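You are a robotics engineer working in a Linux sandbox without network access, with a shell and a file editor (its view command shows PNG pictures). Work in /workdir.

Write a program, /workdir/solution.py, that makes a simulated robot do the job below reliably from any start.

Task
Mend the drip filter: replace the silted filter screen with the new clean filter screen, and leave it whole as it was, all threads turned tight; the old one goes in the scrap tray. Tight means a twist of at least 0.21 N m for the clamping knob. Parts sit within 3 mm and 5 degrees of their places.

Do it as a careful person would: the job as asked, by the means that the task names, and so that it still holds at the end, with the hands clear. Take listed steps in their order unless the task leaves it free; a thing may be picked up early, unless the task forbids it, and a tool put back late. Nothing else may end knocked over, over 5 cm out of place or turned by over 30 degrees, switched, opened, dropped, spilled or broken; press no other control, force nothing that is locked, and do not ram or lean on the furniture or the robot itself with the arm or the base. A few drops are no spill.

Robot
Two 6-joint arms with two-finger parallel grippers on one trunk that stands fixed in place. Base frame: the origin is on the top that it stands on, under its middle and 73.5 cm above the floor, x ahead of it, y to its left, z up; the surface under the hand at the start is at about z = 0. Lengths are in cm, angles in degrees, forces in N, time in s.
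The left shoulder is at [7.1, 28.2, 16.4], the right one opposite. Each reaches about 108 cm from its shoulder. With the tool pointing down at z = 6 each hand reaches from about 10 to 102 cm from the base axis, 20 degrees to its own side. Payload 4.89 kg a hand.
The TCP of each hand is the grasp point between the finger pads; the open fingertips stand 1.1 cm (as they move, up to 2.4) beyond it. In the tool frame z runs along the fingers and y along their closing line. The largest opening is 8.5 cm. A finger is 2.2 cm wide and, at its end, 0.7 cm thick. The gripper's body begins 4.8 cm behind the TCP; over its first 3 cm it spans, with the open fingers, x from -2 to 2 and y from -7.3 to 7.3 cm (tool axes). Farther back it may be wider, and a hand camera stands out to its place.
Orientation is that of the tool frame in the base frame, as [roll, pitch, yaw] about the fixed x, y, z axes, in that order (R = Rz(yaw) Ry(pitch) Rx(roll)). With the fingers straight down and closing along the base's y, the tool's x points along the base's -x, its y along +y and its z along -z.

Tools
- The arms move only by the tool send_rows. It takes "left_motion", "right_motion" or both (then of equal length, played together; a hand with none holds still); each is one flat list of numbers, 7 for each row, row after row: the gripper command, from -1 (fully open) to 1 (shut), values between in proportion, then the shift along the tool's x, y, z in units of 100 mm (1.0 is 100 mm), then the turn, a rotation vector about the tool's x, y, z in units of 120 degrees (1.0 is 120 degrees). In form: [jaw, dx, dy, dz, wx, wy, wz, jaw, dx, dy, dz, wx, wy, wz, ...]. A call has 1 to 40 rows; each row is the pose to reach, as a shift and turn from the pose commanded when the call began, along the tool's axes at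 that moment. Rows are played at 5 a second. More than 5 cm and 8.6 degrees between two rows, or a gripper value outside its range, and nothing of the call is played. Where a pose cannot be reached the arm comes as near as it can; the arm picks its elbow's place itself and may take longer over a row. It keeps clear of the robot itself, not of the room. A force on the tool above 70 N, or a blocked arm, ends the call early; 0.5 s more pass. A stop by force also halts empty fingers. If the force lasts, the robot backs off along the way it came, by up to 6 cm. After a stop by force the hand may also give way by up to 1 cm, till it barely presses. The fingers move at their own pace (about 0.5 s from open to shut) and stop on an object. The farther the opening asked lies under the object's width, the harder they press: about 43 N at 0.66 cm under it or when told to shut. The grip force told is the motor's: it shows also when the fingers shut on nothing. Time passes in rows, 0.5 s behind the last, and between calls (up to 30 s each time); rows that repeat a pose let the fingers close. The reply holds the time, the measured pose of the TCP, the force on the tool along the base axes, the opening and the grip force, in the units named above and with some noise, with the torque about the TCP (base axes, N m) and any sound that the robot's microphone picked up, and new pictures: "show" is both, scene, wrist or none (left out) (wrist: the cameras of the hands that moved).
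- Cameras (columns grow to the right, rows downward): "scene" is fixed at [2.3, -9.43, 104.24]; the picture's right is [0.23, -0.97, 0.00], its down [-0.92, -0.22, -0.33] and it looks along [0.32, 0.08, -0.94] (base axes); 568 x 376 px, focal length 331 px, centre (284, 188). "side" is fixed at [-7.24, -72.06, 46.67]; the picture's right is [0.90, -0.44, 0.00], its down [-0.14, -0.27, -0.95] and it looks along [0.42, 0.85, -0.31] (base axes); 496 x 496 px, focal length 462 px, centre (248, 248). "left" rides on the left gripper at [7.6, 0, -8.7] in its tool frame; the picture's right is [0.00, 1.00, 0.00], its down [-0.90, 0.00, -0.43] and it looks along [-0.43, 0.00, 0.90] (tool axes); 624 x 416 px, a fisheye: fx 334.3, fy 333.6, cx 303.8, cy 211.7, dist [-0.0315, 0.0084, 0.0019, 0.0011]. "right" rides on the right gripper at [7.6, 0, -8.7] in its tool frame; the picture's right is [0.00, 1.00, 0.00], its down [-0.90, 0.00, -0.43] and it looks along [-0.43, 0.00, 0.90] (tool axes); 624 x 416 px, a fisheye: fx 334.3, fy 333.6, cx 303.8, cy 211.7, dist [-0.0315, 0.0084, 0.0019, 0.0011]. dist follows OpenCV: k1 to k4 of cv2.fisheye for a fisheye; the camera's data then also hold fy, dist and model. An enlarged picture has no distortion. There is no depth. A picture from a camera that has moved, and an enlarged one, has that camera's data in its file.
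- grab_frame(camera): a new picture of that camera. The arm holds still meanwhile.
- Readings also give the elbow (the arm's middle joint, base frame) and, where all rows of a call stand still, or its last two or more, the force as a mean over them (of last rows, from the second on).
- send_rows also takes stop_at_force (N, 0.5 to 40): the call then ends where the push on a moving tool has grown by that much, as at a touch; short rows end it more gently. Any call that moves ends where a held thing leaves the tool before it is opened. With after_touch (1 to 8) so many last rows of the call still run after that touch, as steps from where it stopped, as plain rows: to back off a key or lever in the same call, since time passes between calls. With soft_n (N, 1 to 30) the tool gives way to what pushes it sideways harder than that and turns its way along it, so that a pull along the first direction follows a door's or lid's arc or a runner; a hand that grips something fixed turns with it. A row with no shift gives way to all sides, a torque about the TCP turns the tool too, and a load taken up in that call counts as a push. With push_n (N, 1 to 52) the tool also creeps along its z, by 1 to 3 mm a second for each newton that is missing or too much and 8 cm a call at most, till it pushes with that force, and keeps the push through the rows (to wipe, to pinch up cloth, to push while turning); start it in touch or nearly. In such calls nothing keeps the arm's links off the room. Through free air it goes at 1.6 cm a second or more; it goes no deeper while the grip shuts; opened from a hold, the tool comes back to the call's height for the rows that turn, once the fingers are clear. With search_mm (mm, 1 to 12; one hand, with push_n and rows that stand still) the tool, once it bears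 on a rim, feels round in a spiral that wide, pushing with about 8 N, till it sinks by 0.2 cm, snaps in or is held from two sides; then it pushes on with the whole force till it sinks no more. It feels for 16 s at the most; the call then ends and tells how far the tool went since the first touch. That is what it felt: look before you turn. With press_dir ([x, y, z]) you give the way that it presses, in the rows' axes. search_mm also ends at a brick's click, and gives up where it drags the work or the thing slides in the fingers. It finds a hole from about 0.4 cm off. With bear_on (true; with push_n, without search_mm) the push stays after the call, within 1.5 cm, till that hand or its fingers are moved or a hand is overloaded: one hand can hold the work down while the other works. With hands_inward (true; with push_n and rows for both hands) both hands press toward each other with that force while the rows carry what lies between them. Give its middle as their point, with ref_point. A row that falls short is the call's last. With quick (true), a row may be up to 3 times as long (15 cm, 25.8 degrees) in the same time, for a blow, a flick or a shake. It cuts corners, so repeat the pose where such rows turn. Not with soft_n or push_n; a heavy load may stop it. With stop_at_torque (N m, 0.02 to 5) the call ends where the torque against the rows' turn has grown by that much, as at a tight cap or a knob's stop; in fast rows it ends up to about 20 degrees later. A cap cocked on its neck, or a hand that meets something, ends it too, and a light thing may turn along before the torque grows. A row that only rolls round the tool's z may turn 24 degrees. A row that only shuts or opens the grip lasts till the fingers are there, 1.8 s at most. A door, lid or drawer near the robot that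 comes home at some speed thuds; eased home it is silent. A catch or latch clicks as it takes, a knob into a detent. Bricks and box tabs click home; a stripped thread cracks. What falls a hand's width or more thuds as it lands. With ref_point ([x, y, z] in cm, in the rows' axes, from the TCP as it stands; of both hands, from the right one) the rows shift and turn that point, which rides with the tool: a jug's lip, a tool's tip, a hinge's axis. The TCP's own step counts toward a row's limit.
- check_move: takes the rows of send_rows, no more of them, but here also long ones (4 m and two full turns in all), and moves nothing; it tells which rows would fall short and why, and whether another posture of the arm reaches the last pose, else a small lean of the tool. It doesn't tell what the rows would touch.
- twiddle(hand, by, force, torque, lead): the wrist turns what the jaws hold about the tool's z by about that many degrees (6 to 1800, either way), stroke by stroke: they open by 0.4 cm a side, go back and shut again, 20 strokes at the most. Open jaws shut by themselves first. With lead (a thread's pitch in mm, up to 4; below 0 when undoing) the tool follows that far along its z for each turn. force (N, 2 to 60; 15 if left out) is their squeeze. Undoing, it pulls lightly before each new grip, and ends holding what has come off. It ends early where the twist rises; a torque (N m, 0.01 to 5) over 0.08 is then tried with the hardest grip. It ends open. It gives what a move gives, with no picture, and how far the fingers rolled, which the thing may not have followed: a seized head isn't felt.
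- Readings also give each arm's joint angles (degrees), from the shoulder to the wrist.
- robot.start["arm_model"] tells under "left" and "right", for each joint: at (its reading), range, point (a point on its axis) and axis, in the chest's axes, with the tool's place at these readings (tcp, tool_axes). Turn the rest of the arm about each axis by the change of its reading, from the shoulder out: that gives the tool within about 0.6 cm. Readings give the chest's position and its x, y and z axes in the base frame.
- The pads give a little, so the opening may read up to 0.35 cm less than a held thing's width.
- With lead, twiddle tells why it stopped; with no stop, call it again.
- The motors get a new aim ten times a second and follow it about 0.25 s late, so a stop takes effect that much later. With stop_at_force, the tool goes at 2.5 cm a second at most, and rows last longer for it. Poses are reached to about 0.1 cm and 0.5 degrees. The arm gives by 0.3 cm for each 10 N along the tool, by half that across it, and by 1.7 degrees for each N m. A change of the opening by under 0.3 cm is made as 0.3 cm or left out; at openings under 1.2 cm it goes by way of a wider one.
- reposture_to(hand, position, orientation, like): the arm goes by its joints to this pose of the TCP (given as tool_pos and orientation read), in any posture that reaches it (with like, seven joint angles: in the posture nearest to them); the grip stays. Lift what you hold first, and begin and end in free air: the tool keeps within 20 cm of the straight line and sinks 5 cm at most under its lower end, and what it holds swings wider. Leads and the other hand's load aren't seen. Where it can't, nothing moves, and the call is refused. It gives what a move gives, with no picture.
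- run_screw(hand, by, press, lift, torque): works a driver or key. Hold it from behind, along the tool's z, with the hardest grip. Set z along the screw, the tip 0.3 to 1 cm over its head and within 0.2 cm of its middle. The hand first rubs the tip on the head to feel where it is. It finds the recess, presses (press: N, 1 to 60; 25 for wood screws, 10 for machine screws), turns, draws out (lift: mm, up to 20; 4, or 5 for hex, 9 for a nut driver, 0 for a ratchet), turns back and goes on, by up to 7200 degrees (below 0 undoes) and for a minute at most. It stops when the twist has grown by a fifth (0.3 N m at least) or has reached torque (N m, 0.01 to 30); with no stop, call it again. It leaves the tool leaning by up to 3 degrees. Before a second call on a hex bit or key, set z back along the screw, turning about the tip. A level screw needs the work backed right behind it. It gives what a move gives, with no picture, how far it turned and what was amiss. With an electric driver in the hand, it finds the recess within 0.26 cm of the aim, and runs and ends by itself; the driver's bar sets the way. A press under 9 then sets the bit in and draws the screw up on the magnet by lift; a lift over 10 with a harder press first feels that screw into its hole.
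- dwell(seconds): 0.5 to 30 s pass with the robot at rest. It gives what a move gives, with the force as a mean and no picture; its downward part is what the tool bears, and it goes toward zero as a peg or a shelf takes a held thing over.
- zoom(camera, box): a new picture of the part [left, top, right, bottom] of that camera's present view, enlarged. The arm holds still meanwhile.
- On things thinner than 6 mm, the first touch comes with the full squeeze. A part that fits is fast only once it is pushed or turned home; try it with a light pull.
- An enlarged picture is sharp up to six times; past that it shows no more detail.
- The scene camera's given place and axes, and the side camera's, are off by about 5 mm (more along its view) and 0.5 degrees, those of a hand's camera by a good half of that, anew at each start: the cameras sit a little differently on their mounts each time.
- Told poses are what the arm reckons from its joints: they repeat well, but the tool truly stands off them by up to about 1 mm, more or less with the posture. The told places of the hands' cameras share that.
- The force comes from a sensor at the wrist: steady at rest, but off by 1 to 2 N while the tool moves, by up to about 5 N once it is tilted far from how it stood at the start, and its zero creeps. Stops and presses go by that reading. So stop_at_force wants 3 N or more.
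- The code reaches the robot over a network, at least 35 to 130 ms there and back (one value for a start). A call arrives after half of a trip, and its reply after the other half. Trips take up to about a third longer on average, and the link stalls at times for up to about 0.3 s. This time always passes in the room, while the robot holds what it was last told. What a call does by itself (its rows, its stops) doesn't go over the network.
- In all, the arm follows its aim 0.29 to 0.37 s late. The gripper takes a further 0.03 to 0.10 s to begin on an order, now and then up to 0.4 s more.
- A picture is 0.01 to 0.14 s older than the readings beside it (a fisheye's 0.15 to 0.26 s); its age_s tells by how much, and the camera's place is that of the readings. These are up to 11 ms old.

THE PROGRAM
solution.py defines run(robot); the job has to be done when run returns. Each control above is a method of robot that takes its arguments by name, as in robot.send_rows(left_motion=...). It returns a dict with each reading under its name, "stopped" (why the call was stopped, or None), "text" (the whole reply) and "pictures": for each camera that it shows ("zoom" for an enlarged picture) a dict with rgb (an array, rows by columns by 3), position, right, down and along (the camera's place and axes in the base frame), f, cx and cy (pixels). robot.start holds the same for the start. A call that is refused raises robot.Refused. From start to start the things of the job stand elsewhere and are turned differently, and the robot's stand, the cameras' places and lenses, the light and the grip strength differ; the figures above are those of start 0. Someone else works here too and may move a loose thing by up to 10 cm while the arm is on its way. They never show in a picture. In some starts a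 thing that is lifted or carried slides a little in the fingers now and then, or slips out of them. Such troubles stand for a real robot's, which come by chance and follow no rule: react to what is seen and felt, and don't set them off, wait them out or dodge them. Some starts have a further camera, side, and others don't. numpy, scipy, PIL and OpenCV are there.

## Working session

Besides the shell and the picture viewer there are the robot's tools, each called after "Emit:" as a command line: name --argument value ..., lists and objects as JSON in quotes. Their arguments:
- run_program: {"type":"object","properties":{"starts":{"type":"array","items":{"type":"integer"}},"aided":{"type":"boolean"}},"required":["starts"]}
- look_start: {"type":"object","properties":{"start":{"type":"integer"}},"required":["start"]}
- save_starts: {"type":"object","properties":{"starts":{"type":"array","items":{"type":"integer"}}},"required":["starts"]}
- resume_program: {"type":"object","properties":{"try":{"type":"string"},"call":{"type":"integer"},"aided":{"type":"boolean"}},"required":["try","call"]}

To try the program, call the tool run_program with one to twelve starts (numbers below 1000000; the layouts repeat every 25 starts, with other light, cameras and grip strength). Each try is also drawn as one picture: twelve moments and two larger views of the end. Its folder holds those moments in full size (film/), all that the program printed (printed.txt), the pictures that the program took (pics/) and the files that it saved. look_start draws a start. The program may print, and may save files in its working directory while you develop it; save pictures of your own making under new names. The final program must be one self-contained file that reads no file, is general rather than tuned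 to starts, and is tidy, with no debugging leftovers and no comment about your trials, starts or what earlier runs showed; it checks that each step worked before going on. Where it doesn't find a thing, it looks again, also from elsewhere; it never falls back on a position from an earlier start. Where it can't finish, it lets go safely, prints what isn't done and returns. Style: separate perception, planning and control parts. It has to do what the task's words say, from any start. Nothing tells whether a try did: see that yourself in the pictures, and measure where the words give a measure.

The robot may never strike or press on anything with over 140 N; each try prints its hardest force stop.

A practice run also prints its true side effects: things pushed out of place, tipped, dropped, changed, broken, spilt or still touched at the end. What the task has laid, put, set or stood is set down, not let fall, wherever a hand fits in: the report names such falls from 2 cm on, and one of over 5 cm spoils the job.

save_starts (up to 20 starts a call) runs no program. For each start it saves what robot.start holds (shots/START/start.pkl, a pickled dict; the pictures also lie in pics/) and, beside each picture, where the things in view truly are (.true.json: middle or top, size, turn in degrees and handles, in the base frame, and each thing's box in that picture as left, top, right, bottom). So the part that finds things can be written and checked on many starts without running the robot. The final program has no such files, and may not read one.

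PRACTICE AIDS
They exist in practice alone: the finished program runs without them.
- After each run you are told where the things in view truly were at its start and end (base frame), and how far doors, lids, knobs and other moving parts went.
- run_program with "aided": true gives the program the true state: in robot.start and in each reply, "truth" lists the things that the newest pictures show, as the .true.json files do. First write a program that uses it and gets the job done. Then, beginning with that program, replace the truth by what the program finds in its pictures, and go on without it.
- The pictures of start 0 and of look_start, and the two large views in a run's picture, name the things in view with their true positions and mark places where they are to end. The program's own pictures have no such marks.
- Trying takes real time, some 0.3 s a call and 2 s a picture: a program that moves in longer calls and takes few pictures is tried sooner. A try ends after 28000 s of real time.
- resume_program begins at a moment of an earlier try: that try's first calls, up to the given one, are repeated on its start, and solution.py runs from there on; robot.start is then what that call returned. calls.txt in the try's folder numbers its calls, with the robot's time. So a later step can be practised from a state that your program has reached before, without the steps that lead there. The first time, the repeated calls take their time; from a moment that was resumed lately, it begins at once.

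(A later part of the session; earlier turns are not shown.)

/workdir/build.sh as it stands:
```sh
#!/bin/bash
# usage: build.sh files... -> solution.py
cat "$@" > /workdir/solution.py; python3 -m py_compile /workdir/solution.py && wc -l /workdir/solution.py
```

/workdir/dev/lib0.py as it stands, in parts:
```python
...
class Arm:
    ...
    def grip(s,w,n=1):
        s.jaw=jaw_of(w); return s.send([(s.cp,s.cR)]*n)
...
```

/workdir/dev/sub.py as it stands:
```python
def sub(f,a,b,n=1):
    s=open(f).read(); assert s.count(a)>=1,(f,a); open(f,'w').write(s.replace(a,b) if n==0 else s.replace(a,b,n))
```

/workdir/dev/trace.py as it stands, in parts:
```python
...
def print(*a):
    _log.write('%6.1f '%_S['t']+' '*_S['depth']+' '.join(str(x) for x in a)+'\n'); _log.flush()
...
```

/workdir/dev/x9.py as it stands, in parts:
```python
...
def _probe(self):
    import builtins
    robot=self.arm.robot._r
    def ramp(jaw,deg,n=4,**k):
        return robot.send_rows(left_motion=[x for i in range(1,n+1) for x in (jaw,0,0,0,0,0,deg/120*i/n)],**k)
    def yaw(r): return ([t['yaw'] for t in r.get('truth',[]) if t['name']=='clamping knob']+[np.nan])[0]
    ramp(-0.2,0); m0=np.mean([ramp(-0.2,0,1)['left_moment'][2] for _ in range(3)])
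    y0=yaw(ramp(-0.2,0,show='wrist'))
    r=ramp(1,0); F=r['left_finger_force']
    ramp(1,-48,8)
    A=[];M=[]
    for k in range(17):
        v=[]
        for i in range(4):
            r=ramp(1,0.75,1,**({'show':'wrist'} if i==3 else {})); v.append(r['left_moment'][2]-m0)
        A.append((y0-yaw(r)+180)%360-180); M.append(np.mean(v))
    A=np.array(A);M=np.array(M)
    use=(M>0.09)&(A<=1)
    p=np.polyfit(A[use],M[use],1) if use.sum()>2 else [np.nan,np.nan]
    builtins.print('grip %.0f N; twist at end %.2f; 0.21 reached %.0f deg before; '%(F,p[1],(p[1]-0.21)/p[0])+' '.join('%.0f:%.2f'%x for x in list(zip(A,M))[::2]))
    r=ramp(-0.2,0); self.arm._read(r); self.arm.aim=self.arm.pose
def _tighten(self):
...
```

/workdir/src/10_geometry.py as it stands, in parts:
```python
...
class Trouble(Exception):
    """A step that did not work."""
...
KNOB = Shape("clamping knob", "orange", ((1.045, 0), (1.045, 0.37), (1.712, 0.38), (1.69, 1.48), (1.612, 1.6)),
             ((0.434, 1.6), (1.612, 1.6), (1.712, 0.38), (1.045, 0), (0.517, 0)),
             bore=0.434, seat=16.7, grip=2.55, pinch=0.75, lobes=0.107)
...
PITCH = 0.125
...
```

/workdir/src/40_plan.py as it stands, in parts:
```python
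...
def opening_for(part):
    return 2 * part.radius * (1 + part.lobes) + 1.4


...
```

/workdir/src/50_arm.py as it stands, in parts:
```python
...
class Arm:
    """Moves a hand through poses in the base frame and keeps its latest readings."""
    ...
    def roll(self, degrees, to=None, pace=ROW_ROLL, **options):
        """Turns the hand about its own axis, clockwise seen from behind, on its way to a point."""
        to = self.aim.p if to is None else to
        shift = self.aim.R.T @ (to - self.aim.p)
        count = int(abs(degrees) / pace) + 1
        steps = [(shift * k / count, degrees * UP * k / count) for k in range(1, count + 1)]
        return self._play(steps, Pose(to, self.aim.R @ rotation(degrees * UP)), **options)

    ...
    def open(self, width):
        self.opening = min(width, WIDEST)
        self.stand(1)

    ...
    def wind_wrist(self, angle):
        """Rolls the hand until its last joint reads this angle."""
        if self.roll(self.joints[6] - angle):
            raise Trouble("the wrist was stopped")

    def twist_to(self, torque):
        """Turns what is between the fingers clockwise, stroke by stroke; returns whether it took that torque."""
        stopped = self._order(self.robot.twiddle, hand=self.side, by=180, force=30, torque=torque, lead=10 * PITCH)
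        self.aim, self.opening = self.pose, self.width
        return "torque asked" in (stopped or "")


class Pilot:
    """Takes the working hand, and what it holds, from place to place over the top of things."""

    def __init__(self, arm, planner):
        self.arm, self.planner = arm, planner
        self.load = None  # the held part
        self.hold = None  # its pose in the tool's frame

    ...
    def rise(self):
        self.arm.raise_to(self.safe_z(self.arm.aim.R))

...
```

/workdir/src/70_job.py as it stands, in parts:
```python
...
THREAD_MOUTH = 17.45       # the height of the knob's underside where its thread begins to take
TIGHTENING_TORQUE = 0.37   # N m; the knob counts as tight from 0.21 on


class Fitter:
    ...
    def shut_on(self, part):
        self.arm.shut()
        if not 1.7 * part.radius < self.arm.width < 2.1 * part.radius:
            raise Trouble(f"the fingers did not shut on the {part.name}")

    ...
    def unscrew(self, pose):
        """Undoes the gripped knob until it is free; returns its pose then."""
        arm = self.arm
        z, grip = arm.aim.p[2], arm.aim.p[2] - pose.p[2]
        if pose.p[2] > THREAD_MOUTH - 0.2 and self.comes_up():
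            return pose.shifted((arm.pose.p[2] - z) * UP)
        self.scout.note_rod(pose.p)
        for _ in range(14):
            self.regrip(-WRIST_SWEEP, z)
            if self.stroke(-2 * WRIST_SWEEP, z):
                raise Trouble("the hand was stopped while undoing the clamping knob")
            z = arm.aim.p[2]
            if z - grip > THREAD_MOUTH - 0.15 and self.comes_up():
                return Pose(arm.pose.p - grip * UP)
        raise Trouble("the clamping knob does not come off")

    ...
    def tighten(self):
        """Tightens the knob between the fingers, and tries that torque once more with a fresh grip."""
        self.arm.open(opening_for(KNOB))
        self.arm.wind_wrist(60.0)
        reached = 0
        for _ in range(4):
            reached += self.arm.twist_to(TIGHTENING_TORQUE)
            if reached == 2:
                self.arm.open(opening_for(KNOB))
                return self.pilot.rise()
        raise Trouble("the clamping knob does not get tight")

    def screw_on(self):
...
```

Emit:
run_program --starts '[600,601,602,603,604,605,606,607,608,609,611,330]' --aided true

```text
start 600: the program ran to its end; ended at 680 s after 444 calls; force stops 0; side effects: none; picture: runs/041_start600/film.png
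truly, at the start (base frame, cm): filter head middle [39.1, 14.5, 9.4], turned -86.0 degrees; clean filter screen middle [19.8, -7.5, 4.9], turned 162.0 degrees; filter housing middle [39.1, 14.5, 11.6], turned -86.0 degrees; clamping knob middle [39.1, 14.5, 17.5], turned -86.0 degrees; filter scrap top [33.1, -8.4, 1.3], turned 10.0 degrees; drip filter leaflet middle [64.4, -6.6, 13.3], turned -90.0 degrees; scrap tray middle [33.1, -8.4, 2.2], turned 10.0 degrees; basil seed tin lid middle [66.0, 59.2, 1.8], turned 95.0 degrees; filter parts board middle [35.1, 11.7, 0.5], turned -88.0 degrees
truly, at the end (base frame, cm): filter head middle [39.0, 14.5, 9.4], turned -86.0 degrees; clean filter screen middle [39.1, 14.5, 10.4], turned 162.0 degrees; filter housing middle [39.1, 14.5, 11.5], turned -86.0 degrees; clamping knob middle [39.0, 14.5, 17.5], turned -90.0 degrees; silted filter screen middle [33.2, -8.5, 5.3], turned -91.0 degrees; filter scrap top [33.1, -8.4, 1.3], turned 10.0 degrees; filter parts board middle [35.1, 11.7, 0.5], turned -88.0 degrees
grip 38 N; twist at end 0.30; 0.21 reached 9 deg before; -45:0.03 -40:0.04 -34:0.03 -27:0.07 -22:0.11 -16:0.14 -10:0.22 -5:0.24 0:0.36

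start 601: the program ran to its end; ended at 697 s after 456 calls; force stops 0; side effects: none; picture: runs/041_start601/film.png
truly, at the start (base frame, cm): filter head middle [36.9, 17.5, 9.4], turned -116.0 degrees; clean filter screen middle [22.7, -3.9, 4.9], turned -148.0 degrees; filter housing middle [36.9, 17.5, 11.6], turned -116.0 degrees; clamping knob middle [36.9, 17.5, 17.5], turned -116.0 degrees; filter scrap top [43.0, -19.8, 1.3], turned -86.0 degrees; drip filter leaflet middle [64.3, -6.8, 13.3], turned -90.0 degrees; scrap tray middle [43.0, -19.8, 2.2], turned -86.0 degrees
truly, at the end (base frame, cm): filter head middle [36.9, 17.5, 9.4], turned -117.0 degrees; clean filter screen middle [36.9, 17.4, 10.4], turned -147.0 degrees; filter housing middle [36.9, 17.5, 11.5], turned -116.0 degrees; clamping knob middle [36.9, 17.5, 17.5], turned -141.0 degrees; silted filter screen middle [42.9, -19.9, 5.3], turned -117.0 degrees; filter scrap top [43.0, -19.9, 1.3], turned -86.0 degrees; filter parts board middle [33.9, 10.6, 0.5], turned -86.0 degrees
grip 36 N; twist at end 0.52; 0.21 reached 17 deg before; -30:0.08 -24:0.12 -18:0.18 -13:0.19 -7:0.37 -2:0.57 2:0.56 5:0.62 7:0.59

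start 602: the program ran to its end; ended at 749 s after 480 calls; force stops 0; side effects: none; picture: runs/041_start602/film.png
truly, at the start (base frame, cm): filter head middle [28.3, 11.9, 9.4], turned -57.0 degrees; clean filter screen middle [28.7, -15.2, 4.9], turned -167.0 degrees; filter housing middle [28.3, 11.9, 11.6], turned -57.0 degrees; clamping knob middle [28.3, 11.9, 17.5], turned -57.0 degrees; filter scrap top [40.1, -21.2, 1.3], turned -90.0 degrees; drip filter leaflet middle [63.0, -1.9, 13.3], turned -92.0 degrees; scrap tray middle [40.1, -21.2, 2.2], turned -90.0 degrees; filter parts board middle [32.8, 9.7, 0.5], turned -90.0 degrees
truly, at the end (base frame, cm): filter head middle [28.2, 11.9, 9.4], turned -57.0 degrees; clean filter screen middle [28.3, 11.9, 10.4], turned -168.0 degrees; filter housing middle [28.3, 11.9, 11.5], turned -58.0 degrees; clamping knob middle [28.2, 11.9, 17.5], turned -80.0 degrees; silted filter screen middle [39.9, -21.4, 5.3], turned -56.0 degrees; filter scrap top [40.1, -21.2, 1.3], turned -90.0 degrees; filter parts board middle [32.8, 9.7, 0.5], turned -90.0 degrees
grip 30 N; twist at end 0.42; 0.21 reached 22 deg before; -45:0.03 -39:0.06 -34:0.10 -28:0.16 -23:0.20 -18:0.21 -13:0.32 -7:0.59 -3:0.47

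start 603: the program ran to its end; ended at 692 s after 439 calls; force stops 0; side effects: none; picture: runs/041_start603/film.png
truly, at the start (base frame, cm): filter head middle [26.5, 12.3, 9.4], turned -94.0 degrees; clean filter screen middle [20.8, -11.0, 4.9], turned -18.0 degrees; filter housing middle [26.5, 12.3, 11.6], turned -94.0 degrees; clamping knob middle [26.5, 12.3, 17.5], turned -94.0 degrees; filter scrap top [39.6, -21.2, 1.3], turned -91.0 degrees; basil seed tin lid middle [66.0, 59.2, 1.8], turned 96.0 degrees; drip filter leaflet middle [64.5, -9.1, 13.3], turned -89.0 degrees; basil seed tin middle [66.0, 59.2, 1.0], turned 96.0 degrees; scrap tray middle [39.6, -21.2, 2.2], turned -91.0 degrees
truly, at the end (base frame, cm): filter head middle [26.5, 12.3, 9.4], turned -94.0 degrees; clean filter screen middle [26.5, 12.3, 10.4], turned -18.0 degrees; filter housing middle [26.5, 12.3, 11.5], turned -93.0 degrees; clamping knob middle [26.5, 12.3, 17.5], turned -109.0 degrees; silted filter screen middle [39.4, -21.4, 5.3], turned -90.0 degrees; filter scrap top [39.6, -21.2, 1.3], turned -91.0 degrees; filter parts board middle [33.3, 9.9, 0.5], turned -91.0 degrees
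grip 36 N; twist at end 0.42; 0.21 reached 16 deg before; -45:0.03 -40:0.03 -34:0.07 -28:0.10 -22:0.12 -16:0.21 -11:0.23 -6:0.33 -1:0.49

start 604: the program ran to its end; ended at 665 s after 442 calls; force stops 0; side effects: none; picture: runs/041_start604/film.png
truly, at the start (base frame, cm): filter head middle [36.3, 17.2, 9.4], turned -104.0 degrees; clean filter screen middle [30.0, -2.9, 4.9], turned 134.0 degrees; filter housing middle [36.3, 17.2, 11.6], turned -104.0 degrees; clamping knob middle [36.3, 17.2, 17.5], turned -104.0 degrees; filter scrap top [18.9, -3.0, 1.3], turned 2.0 degrees; drip filter leaflet middle [63.1, -7.3, 13.3], turned -90.0 degrees; basil seed tin lid middle [66.0, 59.2, 1.8], turned 95.0 degrees; filter parts board middle [32.7, 13.8, 0.5], turned -89.0 degrees
truly, at the end (base frame, cm): filter head middle [36.3, 17.2, 9.4], turned -104.0 degrees; clean filter screen middle [36.4, 17.2, 10.4], turned 135.0 degrees; filter housing middle [36.3, 17.1, 11.5], turned -104.0 degrees; clamping knob middle [36.3, 17.2, 17.5], turned -115.0 degrees; silted filter screen middle [18.8, -3.1, 5.3], turned -104.0 degrees; filter scrap top [18.9, -3.0, 1.3], turned 2.0 degrees; filter parts board middle [32.7, 13.8, 0.5], turned -89.0 degrees
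grip 37 N; twist at end 0.40; 0.21 reached 12 deg before; -45:0.01 -39:0.02 -33:0.01 -27:0.06 -21:0.13 -16:0.15 -10:0.16 -5:0.32 0:0.48

start 605: the program ran to its end; ended at 657 s after 437 calls; force stops 0; side effects: none; picture: runs/041_start605/film.png
truly, at the start (base frame, cm): filter head middle [34.2, 12.0, 9.4], turned -64.0 degrees; clean filter screen middle [18.9, -15.8, 4.9], turned -33.0 degrees; filter housing middle [34.2, 12.0, 11.6], turned -64.0 degrees; clamping knob middle [34.2, 12.0, 17.5], turned -64.0 degrees; filter scrap top [42.2, -22.3, 1.3], turned -89.0 degrees; drip filter leaflet middle [64.9, -7.7, 13.3], turned -90.0 degrees; scrap tray middle [42.2, -22.3, 2.2], turned -89.0 degrees
truly, at the end (base frame, cm): filter head middle [34.1, 12.0, 9.4], turned -64.0 degrees; clean filter screen middle [34.1, 12.0, 10.4], turned -33.0 degrees; filter housing middle [34.2, 12.1, 11.5], turned -65.0 degrees; clamping knob middle [34.1, 12.0, 17.5], turned -77.0 degrees; silted filter screen middle [42.1, -22.4, 5.3], turned -64.0 degrees; filter scrap top [42.2, -22.3, 1.3], turned -89.0 degrees; filter parts board middle [34.6, 8.5, 0.5], turned -89.0 degrees
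grip 35 N; twist at end 0.37; 0.21 reached 13 deg before; -45:0.03 -39:0.02 -33:0.05 -28:0.08 -22:0.11 -16:0.17 -10:0.15 -5:0.31 0:0.46

start 606: the program ran to its end; ended at 685 s after 449 calls; force stops 0; side effects: none; picture: runs/041_start606/film.png
truly, at the start (base frame, cm): filter head middle [25.3, 19.3, 9.4], turned -96.0 degrees; clean filter screen middle [20.2, -9.0, 4.9], turned -140.0 degrees; filter housing middle [25.3, 19.3, 11.6], turned -96.0 degrees; clamping knob middle [25.3, 19.3, 17.5], turned -96.0 degrees; filter scrap top [32.3, -5.1, 1.3], turned 74.0 degrees; drip filter leaflet middle [63.7, -10.0, 13.3], turned -91.0 degrees; scrap tray middle [32.3, -5.1, 2.2], turned 74.0 degrees; filter parts board middle [32.6, 17.9, 0.5], turned -91.0 degrees; basil seed tin lid middle [66.0, 59.2, 1.8], turned 95.0 degrees
truly, at the end (base frame, cm): filter head middle [25.2, 19.3, 9.4], turned -96.0 degrees; clean filter screen middle [25.3, 19.3, 10.4], turned -134.0 degrees; filter housing middle [25.2, 19.3, 11.5], turned -96.0 degrees; clamping knob middle [25.2, 19.3, 17.5], turned -164.0 degrees; silted filter screen middle [32.2, -5.2, 5.3], turned -96.0 degrees; filter scrap top [32.3, -5.0, 1.3], turned 74.0 degrees; filter parts board middle [32.6, 18.0, 0.5], turned -91.0 degrees
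grip 35 N; twist at end 0.27; 0.21 reached 9 deg before; -45:0.01 -39:0.02 -33:0.03 -27:0.05 -22:0.12 -16:0.15 -10:0.27 -5:0.33 1:0.24

start 607: the program ran to its end; ended at 725 s after 466 calls; force stops 0; side effects: none; picture: runs/041_start607/film.png
truly, at the start (base frame, cm): filter head middle [31.8, 8.4, 9.4], turned -124.0 degrees; clean filter screen middle [18.9, -13.4, 4.9], turned -45.0 degrees; filter housing middle [31.8, 8.4, 11.6], turned -124.0 degrees; clamping knob middle [31.8, 8.4, 17.5], turned -124.0 degrees; filter scrap top [35.2, -15.1, 1.3], turned -99.0 degrees; drip filter leaflet middle [62.8, -6.5, 13.3], turned -90.0 degrees; scrap tray middle [35.2, -15.1, 2.2], turned -99.0 degrees
truly, at the end (base frame, cm): filter head middle [31.8, 8.4, 9.4], turned -124.0 degrees; clean filter screen middle [31.9, 8.4, 10.4], turned -45.0 degrees; filter housing middle [31.8, 8.3, 11.5], turned -124.0 degrees; clamping knob middle [31.8, 8.4, 17.5], turned -130.0 degrees; silted filter screen middle [35.2, -15.3, 5.3], turned -124.0 degrees; filter scrap top [35.2, -15.1, 1.3], turned -99.0 degrees
grip 36 N; twist at end 0.32; 0.21 reached 11 deg before; -45:0.04 -39:0.04 -34:0.04 -28:0.08 -22:0.12 -16:0.17 -11:0.18 -5:0.15 0:0.45

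start 608: the program ran to its end; ended at 676 s after 433 calls; force stops 0; side effects: none; picture: runs/041_start608/film.png
truly, at the start (base frame, cm): filter head middle [33.7, 13.0, 9.4], turned -106.0 degrees; clean filter screen middle [19.7, -8.0, 4.9], turned 177.0 degrees; filter housing middle [33.7, 13.0, 11.6], turned -106.0 degrees; clamping knob middle [33.7, 13.0, 17.5], turned -106.0 degrees; filter scrap top [39.4, -22.8, 1.3], turned -91.0 degrees; drip filter leaflet middle [64.1, -6.5, 13.3], turned -92.0 degrees; scrap tray middle [39.4, -22.8, 2.2], turned -91.0 degrees
truly, at the end (base frame, cm): filter head middle [33.6, 13.0, 9.4], turned -106.0 degrees; clean filter screen middle [33.7, 12.9, 10.4], turned 178.0 degrees; filter housing middle [33.7, 13.1, 11.5], turned -107.0 degrees; clamping knob middle [33.6, 13.0, 17.5], turned -122.0 degrees; silted filter screen middle [39.2, -22.9, 5.3], turned -106.0 degrees; filter scrap top [39.4, -22.7, 1.3], turned -91.0 degrees; filter parts board middle [33.0, 8.4, 0.5], turned -91.0 degrees
grip 36 N; twist at end 0.23; 0.21 reached 5 deg before; -45:0.02 -39:0.00 -34:0.01 -27:0.06 -22:0.10 -16:0.14 -10:0.21 -5:0.25 0:0.23

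start 609: the program ran to its end; ended at 657 s after 445 calls; force stops 0; side effects: none; picture: runs/041_start609/film.png
truly, at the start (base frame, cm): filter head middle [35.6, 2.1, 9.4], turned -140.0 degrees; clean filter screen middle [21.1, -16.3, 4.9], turned 127.0 degrees; filter housing middle [35.6, 2.1, 11.6], turned -140.0 degrees; clamping knob middle [35.6, 2.1, 17.5], turned -140.0 degrees; filter scrap top [36.4, -18.1, 1.3], turned -159.0 degrees; drip filter leaflet middle [64.3, -11.8, 13.3], turned -90.0 degrees; scrap tray middle [36.4, -18.1, 2.2], turned -159.0 degrees; filter parts board middle [34.4, 5.5, 0.5], turned -88.0 degrees
truly, at the end (base frame, cm): filter head middle [35.6, 2.1, 9.4], turned -140.0 degrees; clean filter screen middle [35.7, 2.0, 10.4], turned 128.0 degrees; filter housing middle [35.7, 2.1, 11.5], turned -139.0 degrees; clamping knob middle [35.6, 2.1, 17.5], turned -154.0 degrees; silted filter screen middle [36.2, -18.1, 5.3], turned -138.0 degrees; filter scrap top [36.4, -18.1, 1.3], turned -159.0 degrees
grip 31 N; twist at end 0.32; 0.21 reached 13 deg before; -46:0.03 -39:0.04 -34:0.04 -28:0.10 -22:0.14 -16:0.18 -10:0.15 -5:0.37 0:0.22

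start 611: the program ran to its end; ended at 712 s after 462 calls; force stops 0; side effects: none; picture: runs/041_start611/film.png
truly, at the start (base frame, cm): filter head middle [32.8, 14.3, 9.4], turned -102.0 degrees; clean filter screen middle [24.4, -22.4, 4.9], turned -159.0 degrees; filter housing middle [32.8, 14.3, 11.6], turned -102.0 degrees; clamping knob middle [32.8, 14.3, 17.5], turned -102.0 degrees; filter scrap top [29.4, -7.5, 1.3], turned 180.0 degrees; drip filter leaflet middle [64.3, -6.8, 13.3], turned -90.0 degrees; scrap tray middle [29.4, -7.5, 2.2], turned 180.0 degrees; filter parts board middle [36.3, 5.8, 0.5], turned -90.0 degrees
truly, at the end (base frame, cm): filter head middle [32.7, 14.3, 9.4], turned -102.0 degrees; clean filter screen middle [32.8, 14.2, 10.4], turned -159.0 degrees; filter housing middle [32.8, 14.3, 11.5], turned -103.0 degrees; clamping knob middle [32.7, 14.3, 17.5], turned -122.0 degrees; silted filter screen middle [29.4, -7.6, 5.3], turned -102.0 degrees
grip 40 N; twist at end 0.35; 0.21 reached 14 deg before; -46:0.04 -40:0.04 -34:0.06 -28:0.10 -22:0.15 -17:0.12 -11:0.16 -6:0.38 -1:0.36

start 330: the program ran to its end; ended at 667 s after 444 calls; force stops 0; side effects: none; picture: runs/041_start330/film.png
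truly, at the start (base frame, cm): filter head middle [34.2, 12.0, 9.4], turned -64.0 degrees; clean filter screen middle [18.9, -15.8, 4.9], turned -33.0 degrees; filter housing middle [34.2, 12.0, 11.6], turned -64.0 degrees; clamping knob middle [34.2, 12.0, 17.5], turned -64.0 degrees; filter scrap top [42.2, -22.3, 1.3], turned -89.0 degrees; drip filter leaflet middle [64.9, -7.7, 13.3], turned -90.0 degrees; scrap tray middle [42.2, -22.3, 2.2], turned -89.0 degrees
truly, at the end (base frame, cm): filter head middle [34.1, 12.0, 9.4], turned -64.0 degrees; clean filter screen middle [34.1, 12.0, 10.4], turned -33.0 degrees; filter housing middle [34.0, 12.0, 11.5], turned -65.0 degrees; clamping knob middle [34.1, 12.0, 17.5], turned -78.0 degrees; silted filter screen middle [42.1, -22.1, 5.3], turned -64.0 degrees; filter scrap top [42.1, -22.3, 1.3], turned -89.0 degrees; filter parts board middle [34.6, 8.5, 0.5], turned -89.0 degrees
grip 38 N; twist at end 0.36; 0.21 reached 13 deg before; -46:0.03 -40:0.04 -34:0.05 -28:0.07 -23:0.11 -17:0.16 -11:0.24 -6:0.31 0:0.46
```

```bash
cd /workdir && cp dev/solution_029.py solution.py && cmp solution.py dev/solution_029.py && echo restored
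```

```text
restored
```

```bash
cd /workdir && rm -rf src_bak3 && cp -r src src_bak3 && python3 - <<'E'
exec(open('dev/sub.py').read())
sub('src/50_arm.py','''        return "torque asked" in (stopped or "")
''','''        return "torque asked" in (stopped or "")

    def weigh_twist(self, degrees, steps=12):
        """Rolls on clockwise in small steps; returns the mean torque against that, once the pads are wound up."""
        torques = []
        for _ in range(steps):
            self.roll(degrees / steps)
            torques.append(self.moment[2])
        return np.mean(torques[steps // 3:])
''')
sub('src/70_job.py','''TIGHTENING_TORQUE = 0.37   # N m; the knob counts as tight from 0.21 on
''','''TIGHTENING_TORQUE = 0.37   # N m; a single reading, which is restless under a hard grip
FINAL_TURN = 15.0          # degrees beyond that
LEAST_TWIST = 0.27         # N m, as a mean over the final turn; the knob counts as tight from 0.21 on
''')
sub('src/70_job.py','''        """Tightens the knob between the fingers, and tries that torque once more with a fresh grip."""
        self.arm.open(opening_for(KNOB))
        self.arm.wind_wrist(60.0)
        reached = 0
        for _ in range(4):
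            reached += self.arm.twist_to(TIGHTENING_TORQUE)
            if reached == 2:
                self.arm.open(opening_for(KNOB))
                return self.pilot.rise()
        raise Trouble("the clamping knob does not get tight")
''','''        """Tightens the knob, once more with a fresh grip, and then measures the twist in a last short turn."""
        arm = self.arm
        arm.open(opening_for(KNOB))
        arm.wind_wrist(60.0)
        idle, reached = arm.moment[2], 0
        for _ in range(5):
            reached += arm.twist_to(TIGHTENING_TORQUE)
            if reached >= 2:
                self.shut_on(KNOB)
                if arm.weigh_twist(FINAL_TURN) - idle > LEAST_TWIST:
                    arm.open(opening_for(KNOB))
                    return self.pilot.rise()
        raise Trouble("the clamping knob does not get tight")
''')
E
python3 - <<'E'
s=open('/workdir/dev/x9.py').read()
s=s.replace("ramp(1,-48,8)","ramp(1,-62,8)").replace("range(17)","range(14)")
s=s.replace("use=(M>0.09)&(A<=1)","use=(M>0.06)&(M<0.2)&(A<-15)")
s=s.replace("    r=ramp(-0.2,0); self.arm._read","""    for k in range(2):
        ramp(-0.2,0); r=robot.twiddle(hand='left',by=120,force=60,torque=1.5,lead=10*PITCH)
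        t=r['text']; r=ramp(-0.2,0,show='wrist')
        builtins.print('  forced on: %+.0f deg; crack %s; %s'%((y0-yaw(r)+180)%360-180,'crack' in t,t[:90].replace(chr(10),' ')))
    r=ramp(-0.2,0); self.arm._read""")
s+='''
_weigh0=Arm.weigh_twist
def _weigh(self,*a):
    import builtins
    r=_weigh0(self,*a); builtins.print('weighed %.2f width %.2f'%(r,self.width)); return r
Arm.weigh_twist=_weigh
'''
open('/workdir/dev/x10.py','w').write(s)
E
./build.sh src/*.py dev/trace.py dev/x10.py; grep -n "^KNOB" -A6 src/*.py | head -20; grep -n "^PITCH" src/*.py
```

```text
1942 /workdir/solution.py
src/10_geometry.py:188:KNOB = Shape("clamping knob", "orange", ((1.045, 0), (1.045, 0.37), (1.712, 0.38), (1.69, 1.48), (1.612, 1.6)),
src/10_geometry.py-189-             ((0.434, 1.6), (1.612, 1.6), (1.712, 0.38), (1.045, 0), (0.517, 0)),
src/10_geometry.py-190-             bore=0.434, seat=16.7, grip=2.55, pinch=0.75, lobes=0.107)
src/10_geometry.py-191-HOUSING = Shape("housing", "grey", ((2.796, 0), (2.812, 9.89), (2.408, 10.3)),
src/10_geometry.py-192-                ((0.473, 10.3), (2.408, 10.3), (2.812, 9.89), (2.796, 0), (2.48, 0)),
src/10_geometry.py-193-                bore=0.473, seat=6.4, grip=8.2, pinch=7.6)
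src/10_geometry.py-194-CONE = Shape("pressure cone", "yellow", ((1.703, 0), (1.703, 0.896), (1.102, 1.6)),
--
src/10_geometry.py:204:KNOB_BORE = replace(KNOB, rims=KNOB.rims[:1])
src/10_geometry.py-205-
src/10_geometry.py-206-ROD_TIP = ROD.seat + ROD.height
src/10_geometry.py-207-PITCH = 0.125
src/10_geometry.py-208-BOARD_TOP, PLATE_TOP, TRAY_FLOOR, TRAY_RIM = 0.9, 1.4, 1.3, 3.4
src/10_geometry.py-209-BOARD_HALF, PLATE_HALF, TRAY_HALF = np.array([43.0, 17.0]), np.array([10.5, 5.5]), np.array([6.5, 5.5])
src/10_geometry.py-210-PIPE_HEIGHT, PIPE_REACH, COLLAR_PLACE, COLLAR_RADIUS = 4.3, 11.4, 7.2, 1.7
src/10_geometry.py:207:PITCH = 0.125
```

Emit:
run_program --starts '[600,601,602,603,604,606,607,608,609,610,611,213]' --aided true

```text
start 600: the program ran to its end; ended at 716 s after 451 calls; force stops 0; side effects: none; picture: runs/042_start600/film.png
truly, at the start (base frame, cm): filter head middle [39.1, 14.5, 9.4], turned -86.0 degrees; clean filter screen middle [19.8, -7.5, 4.9], turned 162.0 degrees; filter housing middle [39.1, 14.5, 11.6], turned -86.0 degrees; clamping knob middle [39.1, 14.5, 17.5], turned -86.0 degrees; filter scrap top [33.1, -8.4, 1.3], turned 10.0 degrees; drip filter leaflet middle [64.4, -6.6, 13.3], turned -90.0 degrees; scrap tray middle [33.1, -8.4, 2.2], turned 10.0 degrees; basil seed tin lid middle [66.0, 59.2, 1.8], turned 95.0 degrees; filter parts board middle [35.1, 11.7, 0.5], turned -88.0 degrees
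truly, at the end (base frame, cm): filter head middle [39.0, 14.5, 9.4], turned -86.0 degrees; clean filter screen middle [39.1, 14.5, 10.4], turned 162.0 degrees; filter housing middle [39.0, 14.5, 11.5], turned -86.0 degrees; clamping knob middle [39.0, 14.5, 17.5], turned -118.0 degrees; silted filter screen middle [33.2, -8.5, 5.3], turned -89.0 degrees; filter scrap top [33.1, -8.4, 1.3], turned 10.0 degrees; filter parts board middle [35.1, 11.7, 0.5], turned -88.0 degrees
weighed 0.52 width 3.20
grip 37 N; twist at end 0.27; 0.21 reached 10 deg before; -57:0.04 -51:0.03 -45:0.04 -39:0.05 -33:0.07 -27:0.12 -21:0.10
  forced on: +17 deg; crack False; clock: 669.3 left_tool_pos: [39.01, 14.52, 19.21] left_orientation: [179.9, -0.2, 67.2] le
  forced on: +18 deg; crack False; clock: 690.9 left_tool_pos: [39.02, 14.6, 19.17] left_orientation: [-180.0, 0.1, 68.1] lef

start 601: the program ran to its end; ended at 705 s after 444 calls; force stops 0; side effects: none; picture: runs/042_start601/film.png
truly, at the start (base frame, cm): filter head middle [36.9, 17.5, 9.4], turned -116.0 degrees; clean filter screen middle [22.7, -3.9, 4.9], turned -148.0 degrees; filter housing middle [36.9, 17.5, 11.6], turned -116.0 degrees; clamping knob middle [36.9, 17.5, 17.5], turned -116.0 degrees; filter scrap top [43.0, -19.8, 1.3], turned -86.0 degrees; drip filter leaflet middle [64.3, -6.8, 13.3], turned -90.0 degrees; scrap tray middle [43.0, -19.8, 2.2], turned -86.0 degrees
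truly, at the end (base frame, cm): filter head middle [36.8, 17.5, 9.4], turned -117.0 degrees; clean filter screen middle [36.8, 17.4, 10.4], turned -148.0 degrees; filter housing middle [36.8, 17.5, 11.5], turned -117.0 degrees; clamping knob middle [36.8, 17.5, 17.5], turned -154.0 degrees; silted filter screen middle [42.9, -19.9, 5.3], turned -116.0 degrees; filter scrap top [43.0, -19.9, 1.3], turned -86.0 degrees; filter parts board middle [33.9, 10.6, 0.5], turned -86.0 degrees
weighed 0.64 width 3.41
grip 35 N; twist at end 0.35; 0.21 reached 21 deg before; -43:0.06 -37:0.09 -32:0.14 -26:0.19 -20:0.20 -15:0.43 -10:0.47
  forced on: +11 deg; crack False; clock: 657.4 left_tool_pos: [36.81, 17.35, 19.27] left_orientation: [-179.7, 0.1, 102.4] l
  forced on: +11 deg; crack False; clock: 678.9 left_tool_pos: [36.79, 17.47, 19.23] left_orientation: [-179.8, -0.1, 103.3]

start 602: the program ran to its end; ended at 731 s after 449 calls; force stops 0; side effects: none; picture: runs/042_start602/film.png
truly, at the start (base frame, cm): filter head middle [28.3, 11.9, 9.4], turned -57.0 degrees; clean filter screen middle [28.7, -15.2, 4.9], turned -167.0 degrees; filter housing middle [28.3, 11.9, 11.6], turned -57.0 degrees; clamping knob middle [28.3, 11.9, 17.5], turned -57.0 degrees; filter scrap top [40.1, -21.2, 1.3], turned -90.0 degrees; drip filter leaflet middle [63.0, -1.9, 13.3], turned -92.0 degrees; scrap tray middle [40.1, -21.2, 2.2], turned -90.0 degrees; filter parts board middle [32.8, 9.7, 0.5], turned -90.0 degrees
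truly, at the end (base frame, cm): filter head middle [28.2, 11.9, 9.4], turned -58.0 degrees; clean filter screen middle [28.2, 11.9, 10.4], turned -169.0 degrees; filter housing middle [28.2, 12.0, 11.5], turned -59.0 degrees; clamping knob middle [28.2, 11.9, 17.5], turned -93.0 degrees; silted filter screen middle [40.0, -21.3, 5.3], turned -56.0 degrees; filter scrap top [40.1, -21.2, 1.3], turned -90.0 degrees; filter parts board middle [32.8, 9.7, 0.5], turned -90.0 degrees
weighed 0.56 width 3.32
grip 31 N; twist at end 0.31; 0.21 reached 17 deg before; -50:0.02 -44:0.04 -38:0.09 -32:0.13 -27:0.14 -21:0.24 -16:0.36
  forced on: +7 deg; crack False; clock: 684.2 left_tool_pos: [28.19, 11.83, 19.26] left_orientation: [-179.6, -0.3, 78.2] l
  forced on: +9 deg; crack False; clock: 704.3 left_tool_pos: [28.24, 12.03, 19.29] left_orientation: [-179.8, 0.6, 19.6] le

start 603: the program ran to its end; ended at 745 s after 444 calls; force stops 0; side effects: none; picture: runs/042_start603/film.png
truly, at the start (base frame, cm): filter head middle [26.5, 12.3, 9.4], turned -94.0 degrees; clean filter screen middle [20.8, -11.0, 4.9], turned -18.0 degrees; filter housing middle [26.5, 12.3, 11.6], turned -94.0 degrees; clamping knob middle [26.5, 12.3, 17.5], turned -94.0 degrees; filter scrap top [39.6, -21.2, 1.3], turned -91.0 degrees; basil seed tin lid middle [66.0, 59.2, 1.8], turned 96.0 degrees; drip filter leaflet middle [64.5, -9.1, 13.3], turned -89.0 degrees; basil seed tin middle [66.0, 59.2, 1.0], turned 96.0 degrees; scrap tray middle [39.6, -21.2, 2.2], turned -91.0 degrees
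truly, at the end (base frame, cm): filter head middle [26.5, 12.3, 9.4], turned -94.0 degrees; clean filter screen middle [26.6, 12.3, 10.4], turned -18.0 degrees; filter housing middle [26.6, 12.3, 11.5], turned -94.0 degrees; clamping knob middle [26.5, 12.3, 17.5], turned -122.0 degrees; silted filter screen middle [39.5, -21.4, 5.3], turned -90.0 degrees; filter scrap top [39.6, -21.2, 1.3], turned -91.0 degrees; filter parts board middle [33.3, 9.9, 0.5], turned -91.0 degrees
weighed 0.65 width 3.28
grip 36 N; twist at end 0.19; 0.21 reached -7 deg before; -52:0.01 -46:0.03 -40:0.05 -34:0.10 -28:0.09 -23:0.22 -17:0.12
  forced on: +9 deg; crack False; clock: 687.8 left_tool_pos: [26.57, 12.4, 19.21] left_orientation: [180.0, -0.5, 41.4] lef
  forced on: +10 deg; crack False; clock: 718.5 left_tool_pos: [26.53, 12.36, 19.25] left_orientation: [-180.0, -0.4, 32.0] l

start 604: the program ran to its end; ended at 729 s after 473 calls; force stops 0; side effects: none; picture: runs/042_start604/film.png
truly, at the start (base frame, cm): filter head middle [36.3, 17.2, 9.4], turned -104.0 degrees; clean filter screen middle [30.0, -2.9, 4.9], turned 134.0 degrees; filter housing middle [36.3, 17.2, 11.6], turned -104.0 degrees; clamping knob middle [36.3, 17.2, 17.5], turned -104.0 degrees; filter scrap top [18.9, -3.0, 1.3], turned 2.0 degrees; drip filter leaflet middle [63.1, -7.3, 13.3], turned -90.0 degrees; basil seed tin lid middle [66.0, 59.2, 1.8], turned 95.0 degrees; filter parts board middle [32.7, 13.8, 0.5], turned -89.0 degrees
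truly, at the end (base frame, cm): filter head middle [36.2, 17.3, 9.4], turned -105.0 degrees; clean filter screen middle [36.3, 17.2, 10.4], turned 134.0 degrees; filter housing middle [36.3, 17.2, 11.5], turned -109.0 degrees; clamping knob middle [36.2, 17.3, 17.5], turned -134.0 degrees; silted filter screen middle [18.7, -3.2, 5.3], turned -104.0 degrees; filter scrap top [18.9, -3.0, 1.3], turned 2.0 degrees; filter parts board middle [32.7, 13.8, 0.5], turned -89.0 degrees
weighed 0.48 width 3.19
grip 37 N; twist at end 0.24; 0.21 reached 9 deg before; -56:0.06 -50:0.04 -44:0.04 -38:0.08 -32:0.12 -26:0.17 -20:0.18
  forced on: +11 deg; crack False; clock: 682.7 left_tool_pos: [36.27, 17.07, 19.27] left_orientation: [-179.7, -0.1, 89.3] l
  forced on: +12 deg; crack False; clock: 702.9 left_tool_pos: [36.23, 17.28, 19.26] left_orientation: [-179.7, 0.0, 30.8] le

start 606: the program ran to its end; ended at 742 s after 480 calls; force stops 0; side effects: none; picture: runs/042_start606/film.png
truly, at the start (base frame, cm): filter head middle [25.3, 19.3, 9.4], turned -96.0 degrees; clean filter screen middle [20.2, -9.0, 4.9], turned -140.0 degrees; filter housing middle [25.3, 19.3, 11.6], turned -96.0 degrees; clamping knob middle [25.3, 19.3, 17.5], turned -96.0 degrees; filter scrap top [32.3, -5.1, 1.3], turned 74.0 degrees; drip filter leaflet middle [63.7, -10.0, 13.3], turned -91.0 degrees; scrap tray middle [32.3, -5.1, 2.2], turned 74.0 degrees; filter parts board middle [32.6, 17.9, 0.5], turned -91.0 degrees; basil seed tin lid middle [66.0, 59.2, 1.8], turned 95.0 degrees
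truly, at the end (base frame, cm): filter head middle [25.2, 19.3, 9.4], turned -96.0 degrees; clean filter screen middle [25.2, 19.3, 10.4], turned -139.0 degrees; filter housing middle [25.2, 19.3, 11.5], turned -96.0 degrees; clamping knob middle [25.2, 19.3, 17.5], turned 177.0 degrees; silted filter screen middle [32.3, -5.1, 5.3], turned -96.0 degrees; filter scrap top [32.3, -5.1, 1.3], turned 74.0 degrees; filter parts board middle [32.6, 17.9, 0.5], turned -91.0 degrees
weighed 0.61 width 3.25
grip 36 N; twist at end 0.16; 0.21 reached -36 deg before; -54:0.03 -47:0.03 -41:0.07 -35:0.12 -30:0.15 -24:0.13 -19:0.08
  forced on: +8 deg; crack False; clock: 697.9 left_tool_pos: [25.25, 19.21, 19.31] left_orientation: [-179.8, -0.5, 80.1] l
  forced on: +8 deg; crack False; clock: 717.4 left_tool_pos: [25.33, 19.31, 19.26] left_orientation: [-179.6, -0.1, 21.6] l

start 607: the program ran to its end; ended at 780 s after 486 calls; force stops 0; side effects: none; picture: runs/042_start607/film.png
truly, at the start (base frame, cm): filter head middle [31.8, 8.4, 9.4], turned -124.0 degrees; clean filter screen middle [18.9, -13.4, 4.9], turned -45.0 degrees; filter housing middle [31.8, 8.4, 11.6], turned -124.0 degrees; clamping knob middle [31.8, 8.4, 17.5], turned -124.0 degrees; filter scrap top [35.2, -15.1, 1.3], turned -99.0 degrees; drip filter leaflet middle [62.8, -6.5, 13.3], turned -90.0 degrees; scrap tray middle [35.2, -15.1, 2.2], turned -99.0 degrees
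truly, at the end (base frame, cm): filter head middle [31.8, 8.4, 9.4], turned -124.0 degrees; clean filter screen middle [31.8, 8.3, 10.4], turned -45.0 degrees; filter housing middle [31.8, 8.4, 11.5], turned -124.0 degrees; clamping knob middle [31.8, 8.4, 17.5], turned -150.0 degrees; silted filter screen middle [35.1, -15.2, 5.3], turned -125.0 degrees; filter scrap top [35.2, -15.1, 1.3], turned -99.0 degrees
weighed 0.63 width 3.24
grip 35 N; twist at end 0.28; 0.21 reached 13 deg before; -53:0.03 -47:0.03 -41:0.04 -35:0.11 -29:0.12 -24:0.20 -18:0.17
  forced on: +10 deg; crack False; clock: 731.6 left_tool_pos: [31.78, 8.31, 19.25] left_orientation: [180.0, -0.1, 70.2] lef
  forced on: +11 deg; crack False; clock: 752.7 left_tool_pos: [31.85, 8.37, 19.21] left_orientation: [-179.9, -0.1, 11.9] le

start 608: the program ran to its end; ended at 768 s after 482 calls; force stops 0; side effects: none; picture: runs/042_start608/film.png
truly, at the start (base frame, cm): filter head middle [33.7, 13.0, 9.4], turned -106.0 degrees; clean filter screen middle [19.7, -8.0, 4.9], turned 177.0 degrees; filter housing middle [33.7, 13.0, 11.6], turned -106.0 degrees; clamping knob middle [33.7, 13.0, 17.5], turned -106.0 degrees; filter scrap top [39.4, -22.8, 1.3], turned -91.0 degrees; drip filter leaflet middle [64.1, -6.5, 13.3], turned -92.0 degrees; scrap tray middle [39.4, -22.8, 2.2], turned -91.0 degrees
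truly, at the end (base frame, cm): filter head middle [33.6, 13.0, 9.4], turned -107.0 degrees; clean filter screen middle [33.6, 13.1, 10.4], turned 178.0 degrees; filter housing middle [33.6, 13.0, 11.5], turned -107.0 degrees; clamping knob middle [33.6, 13.0, 17.5], turned -146.0 degrees; silted filter screen middle [39.3, -22.7, 5.3], turned -106.0 degrees; filter scrap top [39.4, -22.8, 1.3], turned -91.0 degrees; filter parts board middle [33.0, 8.4, 0.5], turned -91.0 degrees
weighed 0.44 width 3.20
grip 35 N; twist at end 0.14; 0.21 reached -49 deg before; -57:0.03 -51:0.02 -44:0.02 -39:0.04 -33:0.11 -27:0.14 -21:0.10
  forced on: +12 deg; crack False; clock: 718.2 left_tool_pos: [33.57, 12.84, 19.34] left_orientation: [-179.8, -0.4, 80.3] l
  forced on: +14 deg; crack False; clock: 738.4 left_tool_pos: [33.63, 13.05, 19.29] left_orientation: [-179.4, -0.5, 20.6] l

start 609: the program ran to its end; ended at 695 s after 454 calls; force stops 0; side effects: none; picture: runs/042_start609/film.png
truly, at the start (base frame, cm): filter head middle [35.6, 2.1, 9.4], turned -140.0 degrees; clean filter screen middle [21.1, -16.3, 4.9], turned 127.0 degrees; filter housing middle [35.6, 2.1, 11.6], turned -140.0 degrees; clamping knob middle [35.6, 2.1, 17.5], turned -140.0 degrees; filter scrap top [36.4, -18.1, 1.3], turned -159.0 degrees; drip filter leaflet middle [64.3, -11.8, 13.3], turned -90.0 degrees; scrap tray middle [36.4, -18.1, 2.2], turned -159.0 degrees; filter parts board middle [34.4, 5.5, 0.5], turned -88.0 degrees
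truly, at the end (base frame, cm): filter head middle [35.6, 2.1, 9.4], turned -140.0 degrees; clean filter screen middle [35.6, 2.1, 10.4], turned 128.0 degrees; filter housing middle [35.6, 2.1, 11.5], turned -140.0 degrees; clamping knob middle [35.6, 2.1, 17.5], turned -167.0 degrees; silted filter screen middle [36.3, -18.2, 5.3], turned -139.0 degrees; filter scrap top [36.4, -18.1, 1.3], turned -159.0 degrees
weighed 0.45 width 3.41
grip 31 N; twist at end 0.22; 0.21 reached 2 deg before; -37:0.06 -31:0.11 -25:0.15 -19:0.15 -14:0.33 -9:0.47 -4:0.50
  forced on: +5 deg; crack False; clock: 652.6 left_tool_pos: [35.55, 2.25, 19.27] left_orientation: [179.9, -0.2, 76.5] lef
  forced on: +5 deg; crack False; clock: 673.8 left_tool_pos: [35.63, 2.15, 19.29] left_orientation: [179.9, -0.5, 76.5] lef

start 610: the program ran to its end; ended at 734 s after 462 calls; force stops 0; side effects: none; picture: runs/042_start610/film.png
truly, at the start (base frame, cm): filter head middle [34.8, 6.7, 9.4], turned -63.0 degrees; clean filter screen middle [18.9, -9.1, 4.9], turned -1.0 degrees; filter housing middle [34.8, 6.7, 11.6], turned -63.0 degrees; clamping knob middle [34.8, 6.7, 17.5], turned -63.0 degrees; filter scrap top [36.8, -25.8, 1.3], turned -91.0 degrees; drip filter leaflet middle [60.0, -16.7, 13.3], turned -92.0 degrees; scrap tray middle [36.8, -25.8, 2.2], turned -91.0 degrees
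truly, at the end (base frame, cm): filter head middle [34.8, 6.7, 9.4], turned -63.0 degrees; clean filter screen middle [34.8, 6.7, 10.4], turned -1.0 degrees; filter housing middle [34.8, 6.7, 11.5], turned -64.0 degrees; clamping knob middle [34.8, 6.7, 17.5], turned -150.0 degrees; silted filter screen middle [36.7, -25.8, 5.3], turned -62.0 degrees; filter scrap top [36.8, -25.8, 1.3], turned -91.0 degrees
weighed 0.66 width 3.23
grip 34 N; twist at end 0.29; 0.21 reached 14 deg before; -54:0.03 -49:0.01 -42:0.04 -37:0.07 -30:0.13 -24:0.21 -19:0.15
  forced on: +10 deg; crack False; clock: 688.4 left_tool_pos: [34.79, 6.69, 19.33] left_orientation: [-179.3, 0.1, 71.2] lef
  forced on: +11 deg; crack False; clock: 709.0 left_tool_pos: [34.76, 6.84, 19.3] left_orientation: [180.0, 0.4, 13.6] left_

start 611: the program ran to its end; ended at 705 s after 437 calls; force stops 0; side effects: none; picture: runs/042_start611/film.png
truly, at the start (base frame, cm): filter head middle [32.8, 14.3, 9.4], turned -102.0 degrees; clean filter screen middle [24.4, -22.4, 4.9], turned -159.0 degrees; filter housing middle [32.8, 14.3, 11.6], turned -102.0 degrees; clamping knob middle [32.8, 14.3, 17.5], turned -102.0 degrees; filter scrap top [29.4, -7.5, 1.3], turned 180.0 degrees; drip filter leaflet middle [64.3, -6.8, 13.3], turned -90.0 degrees; scrap tray middle [29.4, -7.5, 2.2], turned 180.0 degrees; filter parts board middle [36.3, 5.8, 0.5], turned -90.0 degrees
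truly, at the end (base frame, cm): filter head middle [32.8, 14.3, 9.4], turned -102.0 degrees; clean filter screen middle [32.7, 14.2, 10.4], turned -159.0 degrees; filter housing middle [32.8, 14.3, 11.5], turned -102.0 degrees; clamping knob middle [32.8, 14.3, 17.5], turned -142.0 degrees; silted filter screen middle [29.4, -7.7, 5.3], turned -101.0 degrees
weighed 0.53 width 3.19
grip 40 N; twist at end 0.40; 0.21 reached 21 deg before; -55:0.03 -49:0.01 -43:0.03 -37:0.07 -31:0.10 -25:0.17 -20:0.22
  forced on: +12 deg; crack False; clock: 661.2 left_tool_pos: [32.74, 14.24, 19.35] left_orientation: [-179.7, -0.3, 82.4] l
  forced on: +13 deg; crack False; clock: 681.5 left_tool_pos: [32.87, 14.33, 19.35] left_orientation: [180.0, 0.0, 23.6] lef

start 213: the program ran to its end; ended at 730 s after 462 calls; force stops 0; side effects: none; picture: runs/042_start213/film.png
truly, at the start (base frame, cm): filter head middle [38.4, 8.5, 9.4], turned -149.0 degrees; clean filter screen middle [21.1, -6.6, 4.9], turned 153.0 degrees; filter housing middle [38.4, 8.5, 11.6], turned -149.0 degrees; clamping knob middle [38.4, 8.5, 17.5], turned -149.0 degrees; filter scrap top [41.9, -27.4, 1.3], turned -91.0 degrees; drip filter leaflet middle [64.6, -9.3, 13.3], turned -89.0 degrees; scrap tray middle [41.9, -27.4, 2.2], turned -91.0 degrees
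truly, at the end (base frame, cm): filter head middle [38.4, 8.5, 9.4], turned -149.0 degrees; clean filter screen middle [38.4, 8.5, 10.4], turned 135.0 degrees; filter housing middle [38.4, 8.5, 11.5], turned -150.0 degrees; clamping knob middle [38.4, 8.5, 17.5], turned 122.0 degrees; silted filter screen middle [40.9, -26.2, 5.3], turned -149.0 degrees; filter scrap top [41.9, -27.4, 1.3], turned -91.0 degrees
weighed 0.68 width 3.21
grip 38 N; twist at end 0.35; 0.21 reached 20 deg before; -54:0.04 -48:0.04 -42:0.07 -36:0.11 -30:0.14 -24:0.18 -19:0.25
  forced on: +10 deg; crack False; clock: 686.3 left_tool_pos: [38.41, 8.45, 19.28] left_orientation: [-179.9, 0.0, 73.3] lef
  forced on: +11 deg; crack False; clock: 705.1 left_tool_pos: [38.34, 8.41, 19.27] left_orientation: [179.9, 0.2, 15.3] left
```

```bash
cd /workdir && cp dev/solution_029.py solution.py
```

```text
(no output)
```

```bash
cd /workdir && python3 - <<'E'
exec(open('dev/sub.py').read())
sub('src/70_job.py','''TIGHTENING_TORQUE = 0.37   # N m; a single reading, which is restless under a hard grip
FINAL_TURN = 15.0          # degrees beyond that
LEAST_TWIST = 0.27         # N m, as a mean over the final turn; the knob counts as tight from 0.21 on
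''','''TIGHTENING_TORQUE = 0.37   # N m; the knob counts as tight from 0.21 on
FINAL_TURN = 15.0          # degrees beyond that, as a single torque reading is restless under a hard grip
LEAST_TWIST = 0.33         # N m, as a mean over the final turn
''')
E
./build.sh src/*.py && cp solution.py dev/solution_043.py && diff dev/solution_029.py solution.py; awk 'length>125' solution.py | wc -l; grep -nE "truth|open\(['\"]|pickle|import os" solution.py; python3 -m pyflakes solution.py 2>&1 | head
```

```text
1840 /workdir/solution.py
1205a1206,1213
>     def weigh_twist(self, degrees, steps=12):
>         """Rolls on clockwise in small steps; returns the mean torque against that, once the pads are wound up."""
>         torques = []
>         for _ in range(steps):
>             self.roll(degrees / steps)
>             torques.append(self.moment[2])
>         return np.mean(torques[steps // 3:])
> 
1454a1463,1464
> FINAL_TURN = 15.0          # degrees beyond that, as a single torque reading is restless under a hard grip
> LEAST_TWIST = 0.33         # N m, as a mean over the final turn
1720,1728c1730,1741
<         """Tightens the knob between the fingers, and tries that torque once more with a fresh grip."""
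<         self.arm.open(opening_for(KNOB))
<         self.arm.wind_wrist(60.0)
<         reached = 0
<         for _ in range(4):
<             reached += self.arm.twist_to(TIGHTENING_TORQUE)
<             if reached == 2:
<                 self.arm.open(opening_for(KNOB))
<                 return self.pilot.rise()
---
>         """Tightens the knob, once more with a fresh grip, and then measures the twist in a last short turn."""
>         arm = self.arm
>         arm.open(opening_for(KNOB))
>         arm.wind_wrist(60.0)
>         idle, reached = arm.moment[2], 0
>         for _ in range(5):
>             reached += arm.twist_to(TIGHTENING_TORQUE)
>             if reached >= 2:
>                 self.shut_on(KNOB)
>                 if arm.weigh_twist(FINAL_TURN) - idle > LEAST_TWIST:
>                     arm.open(opening_for(KNOB))
>                     return self.pilot.rise()
0
python3.13: No module named pyflakes
```

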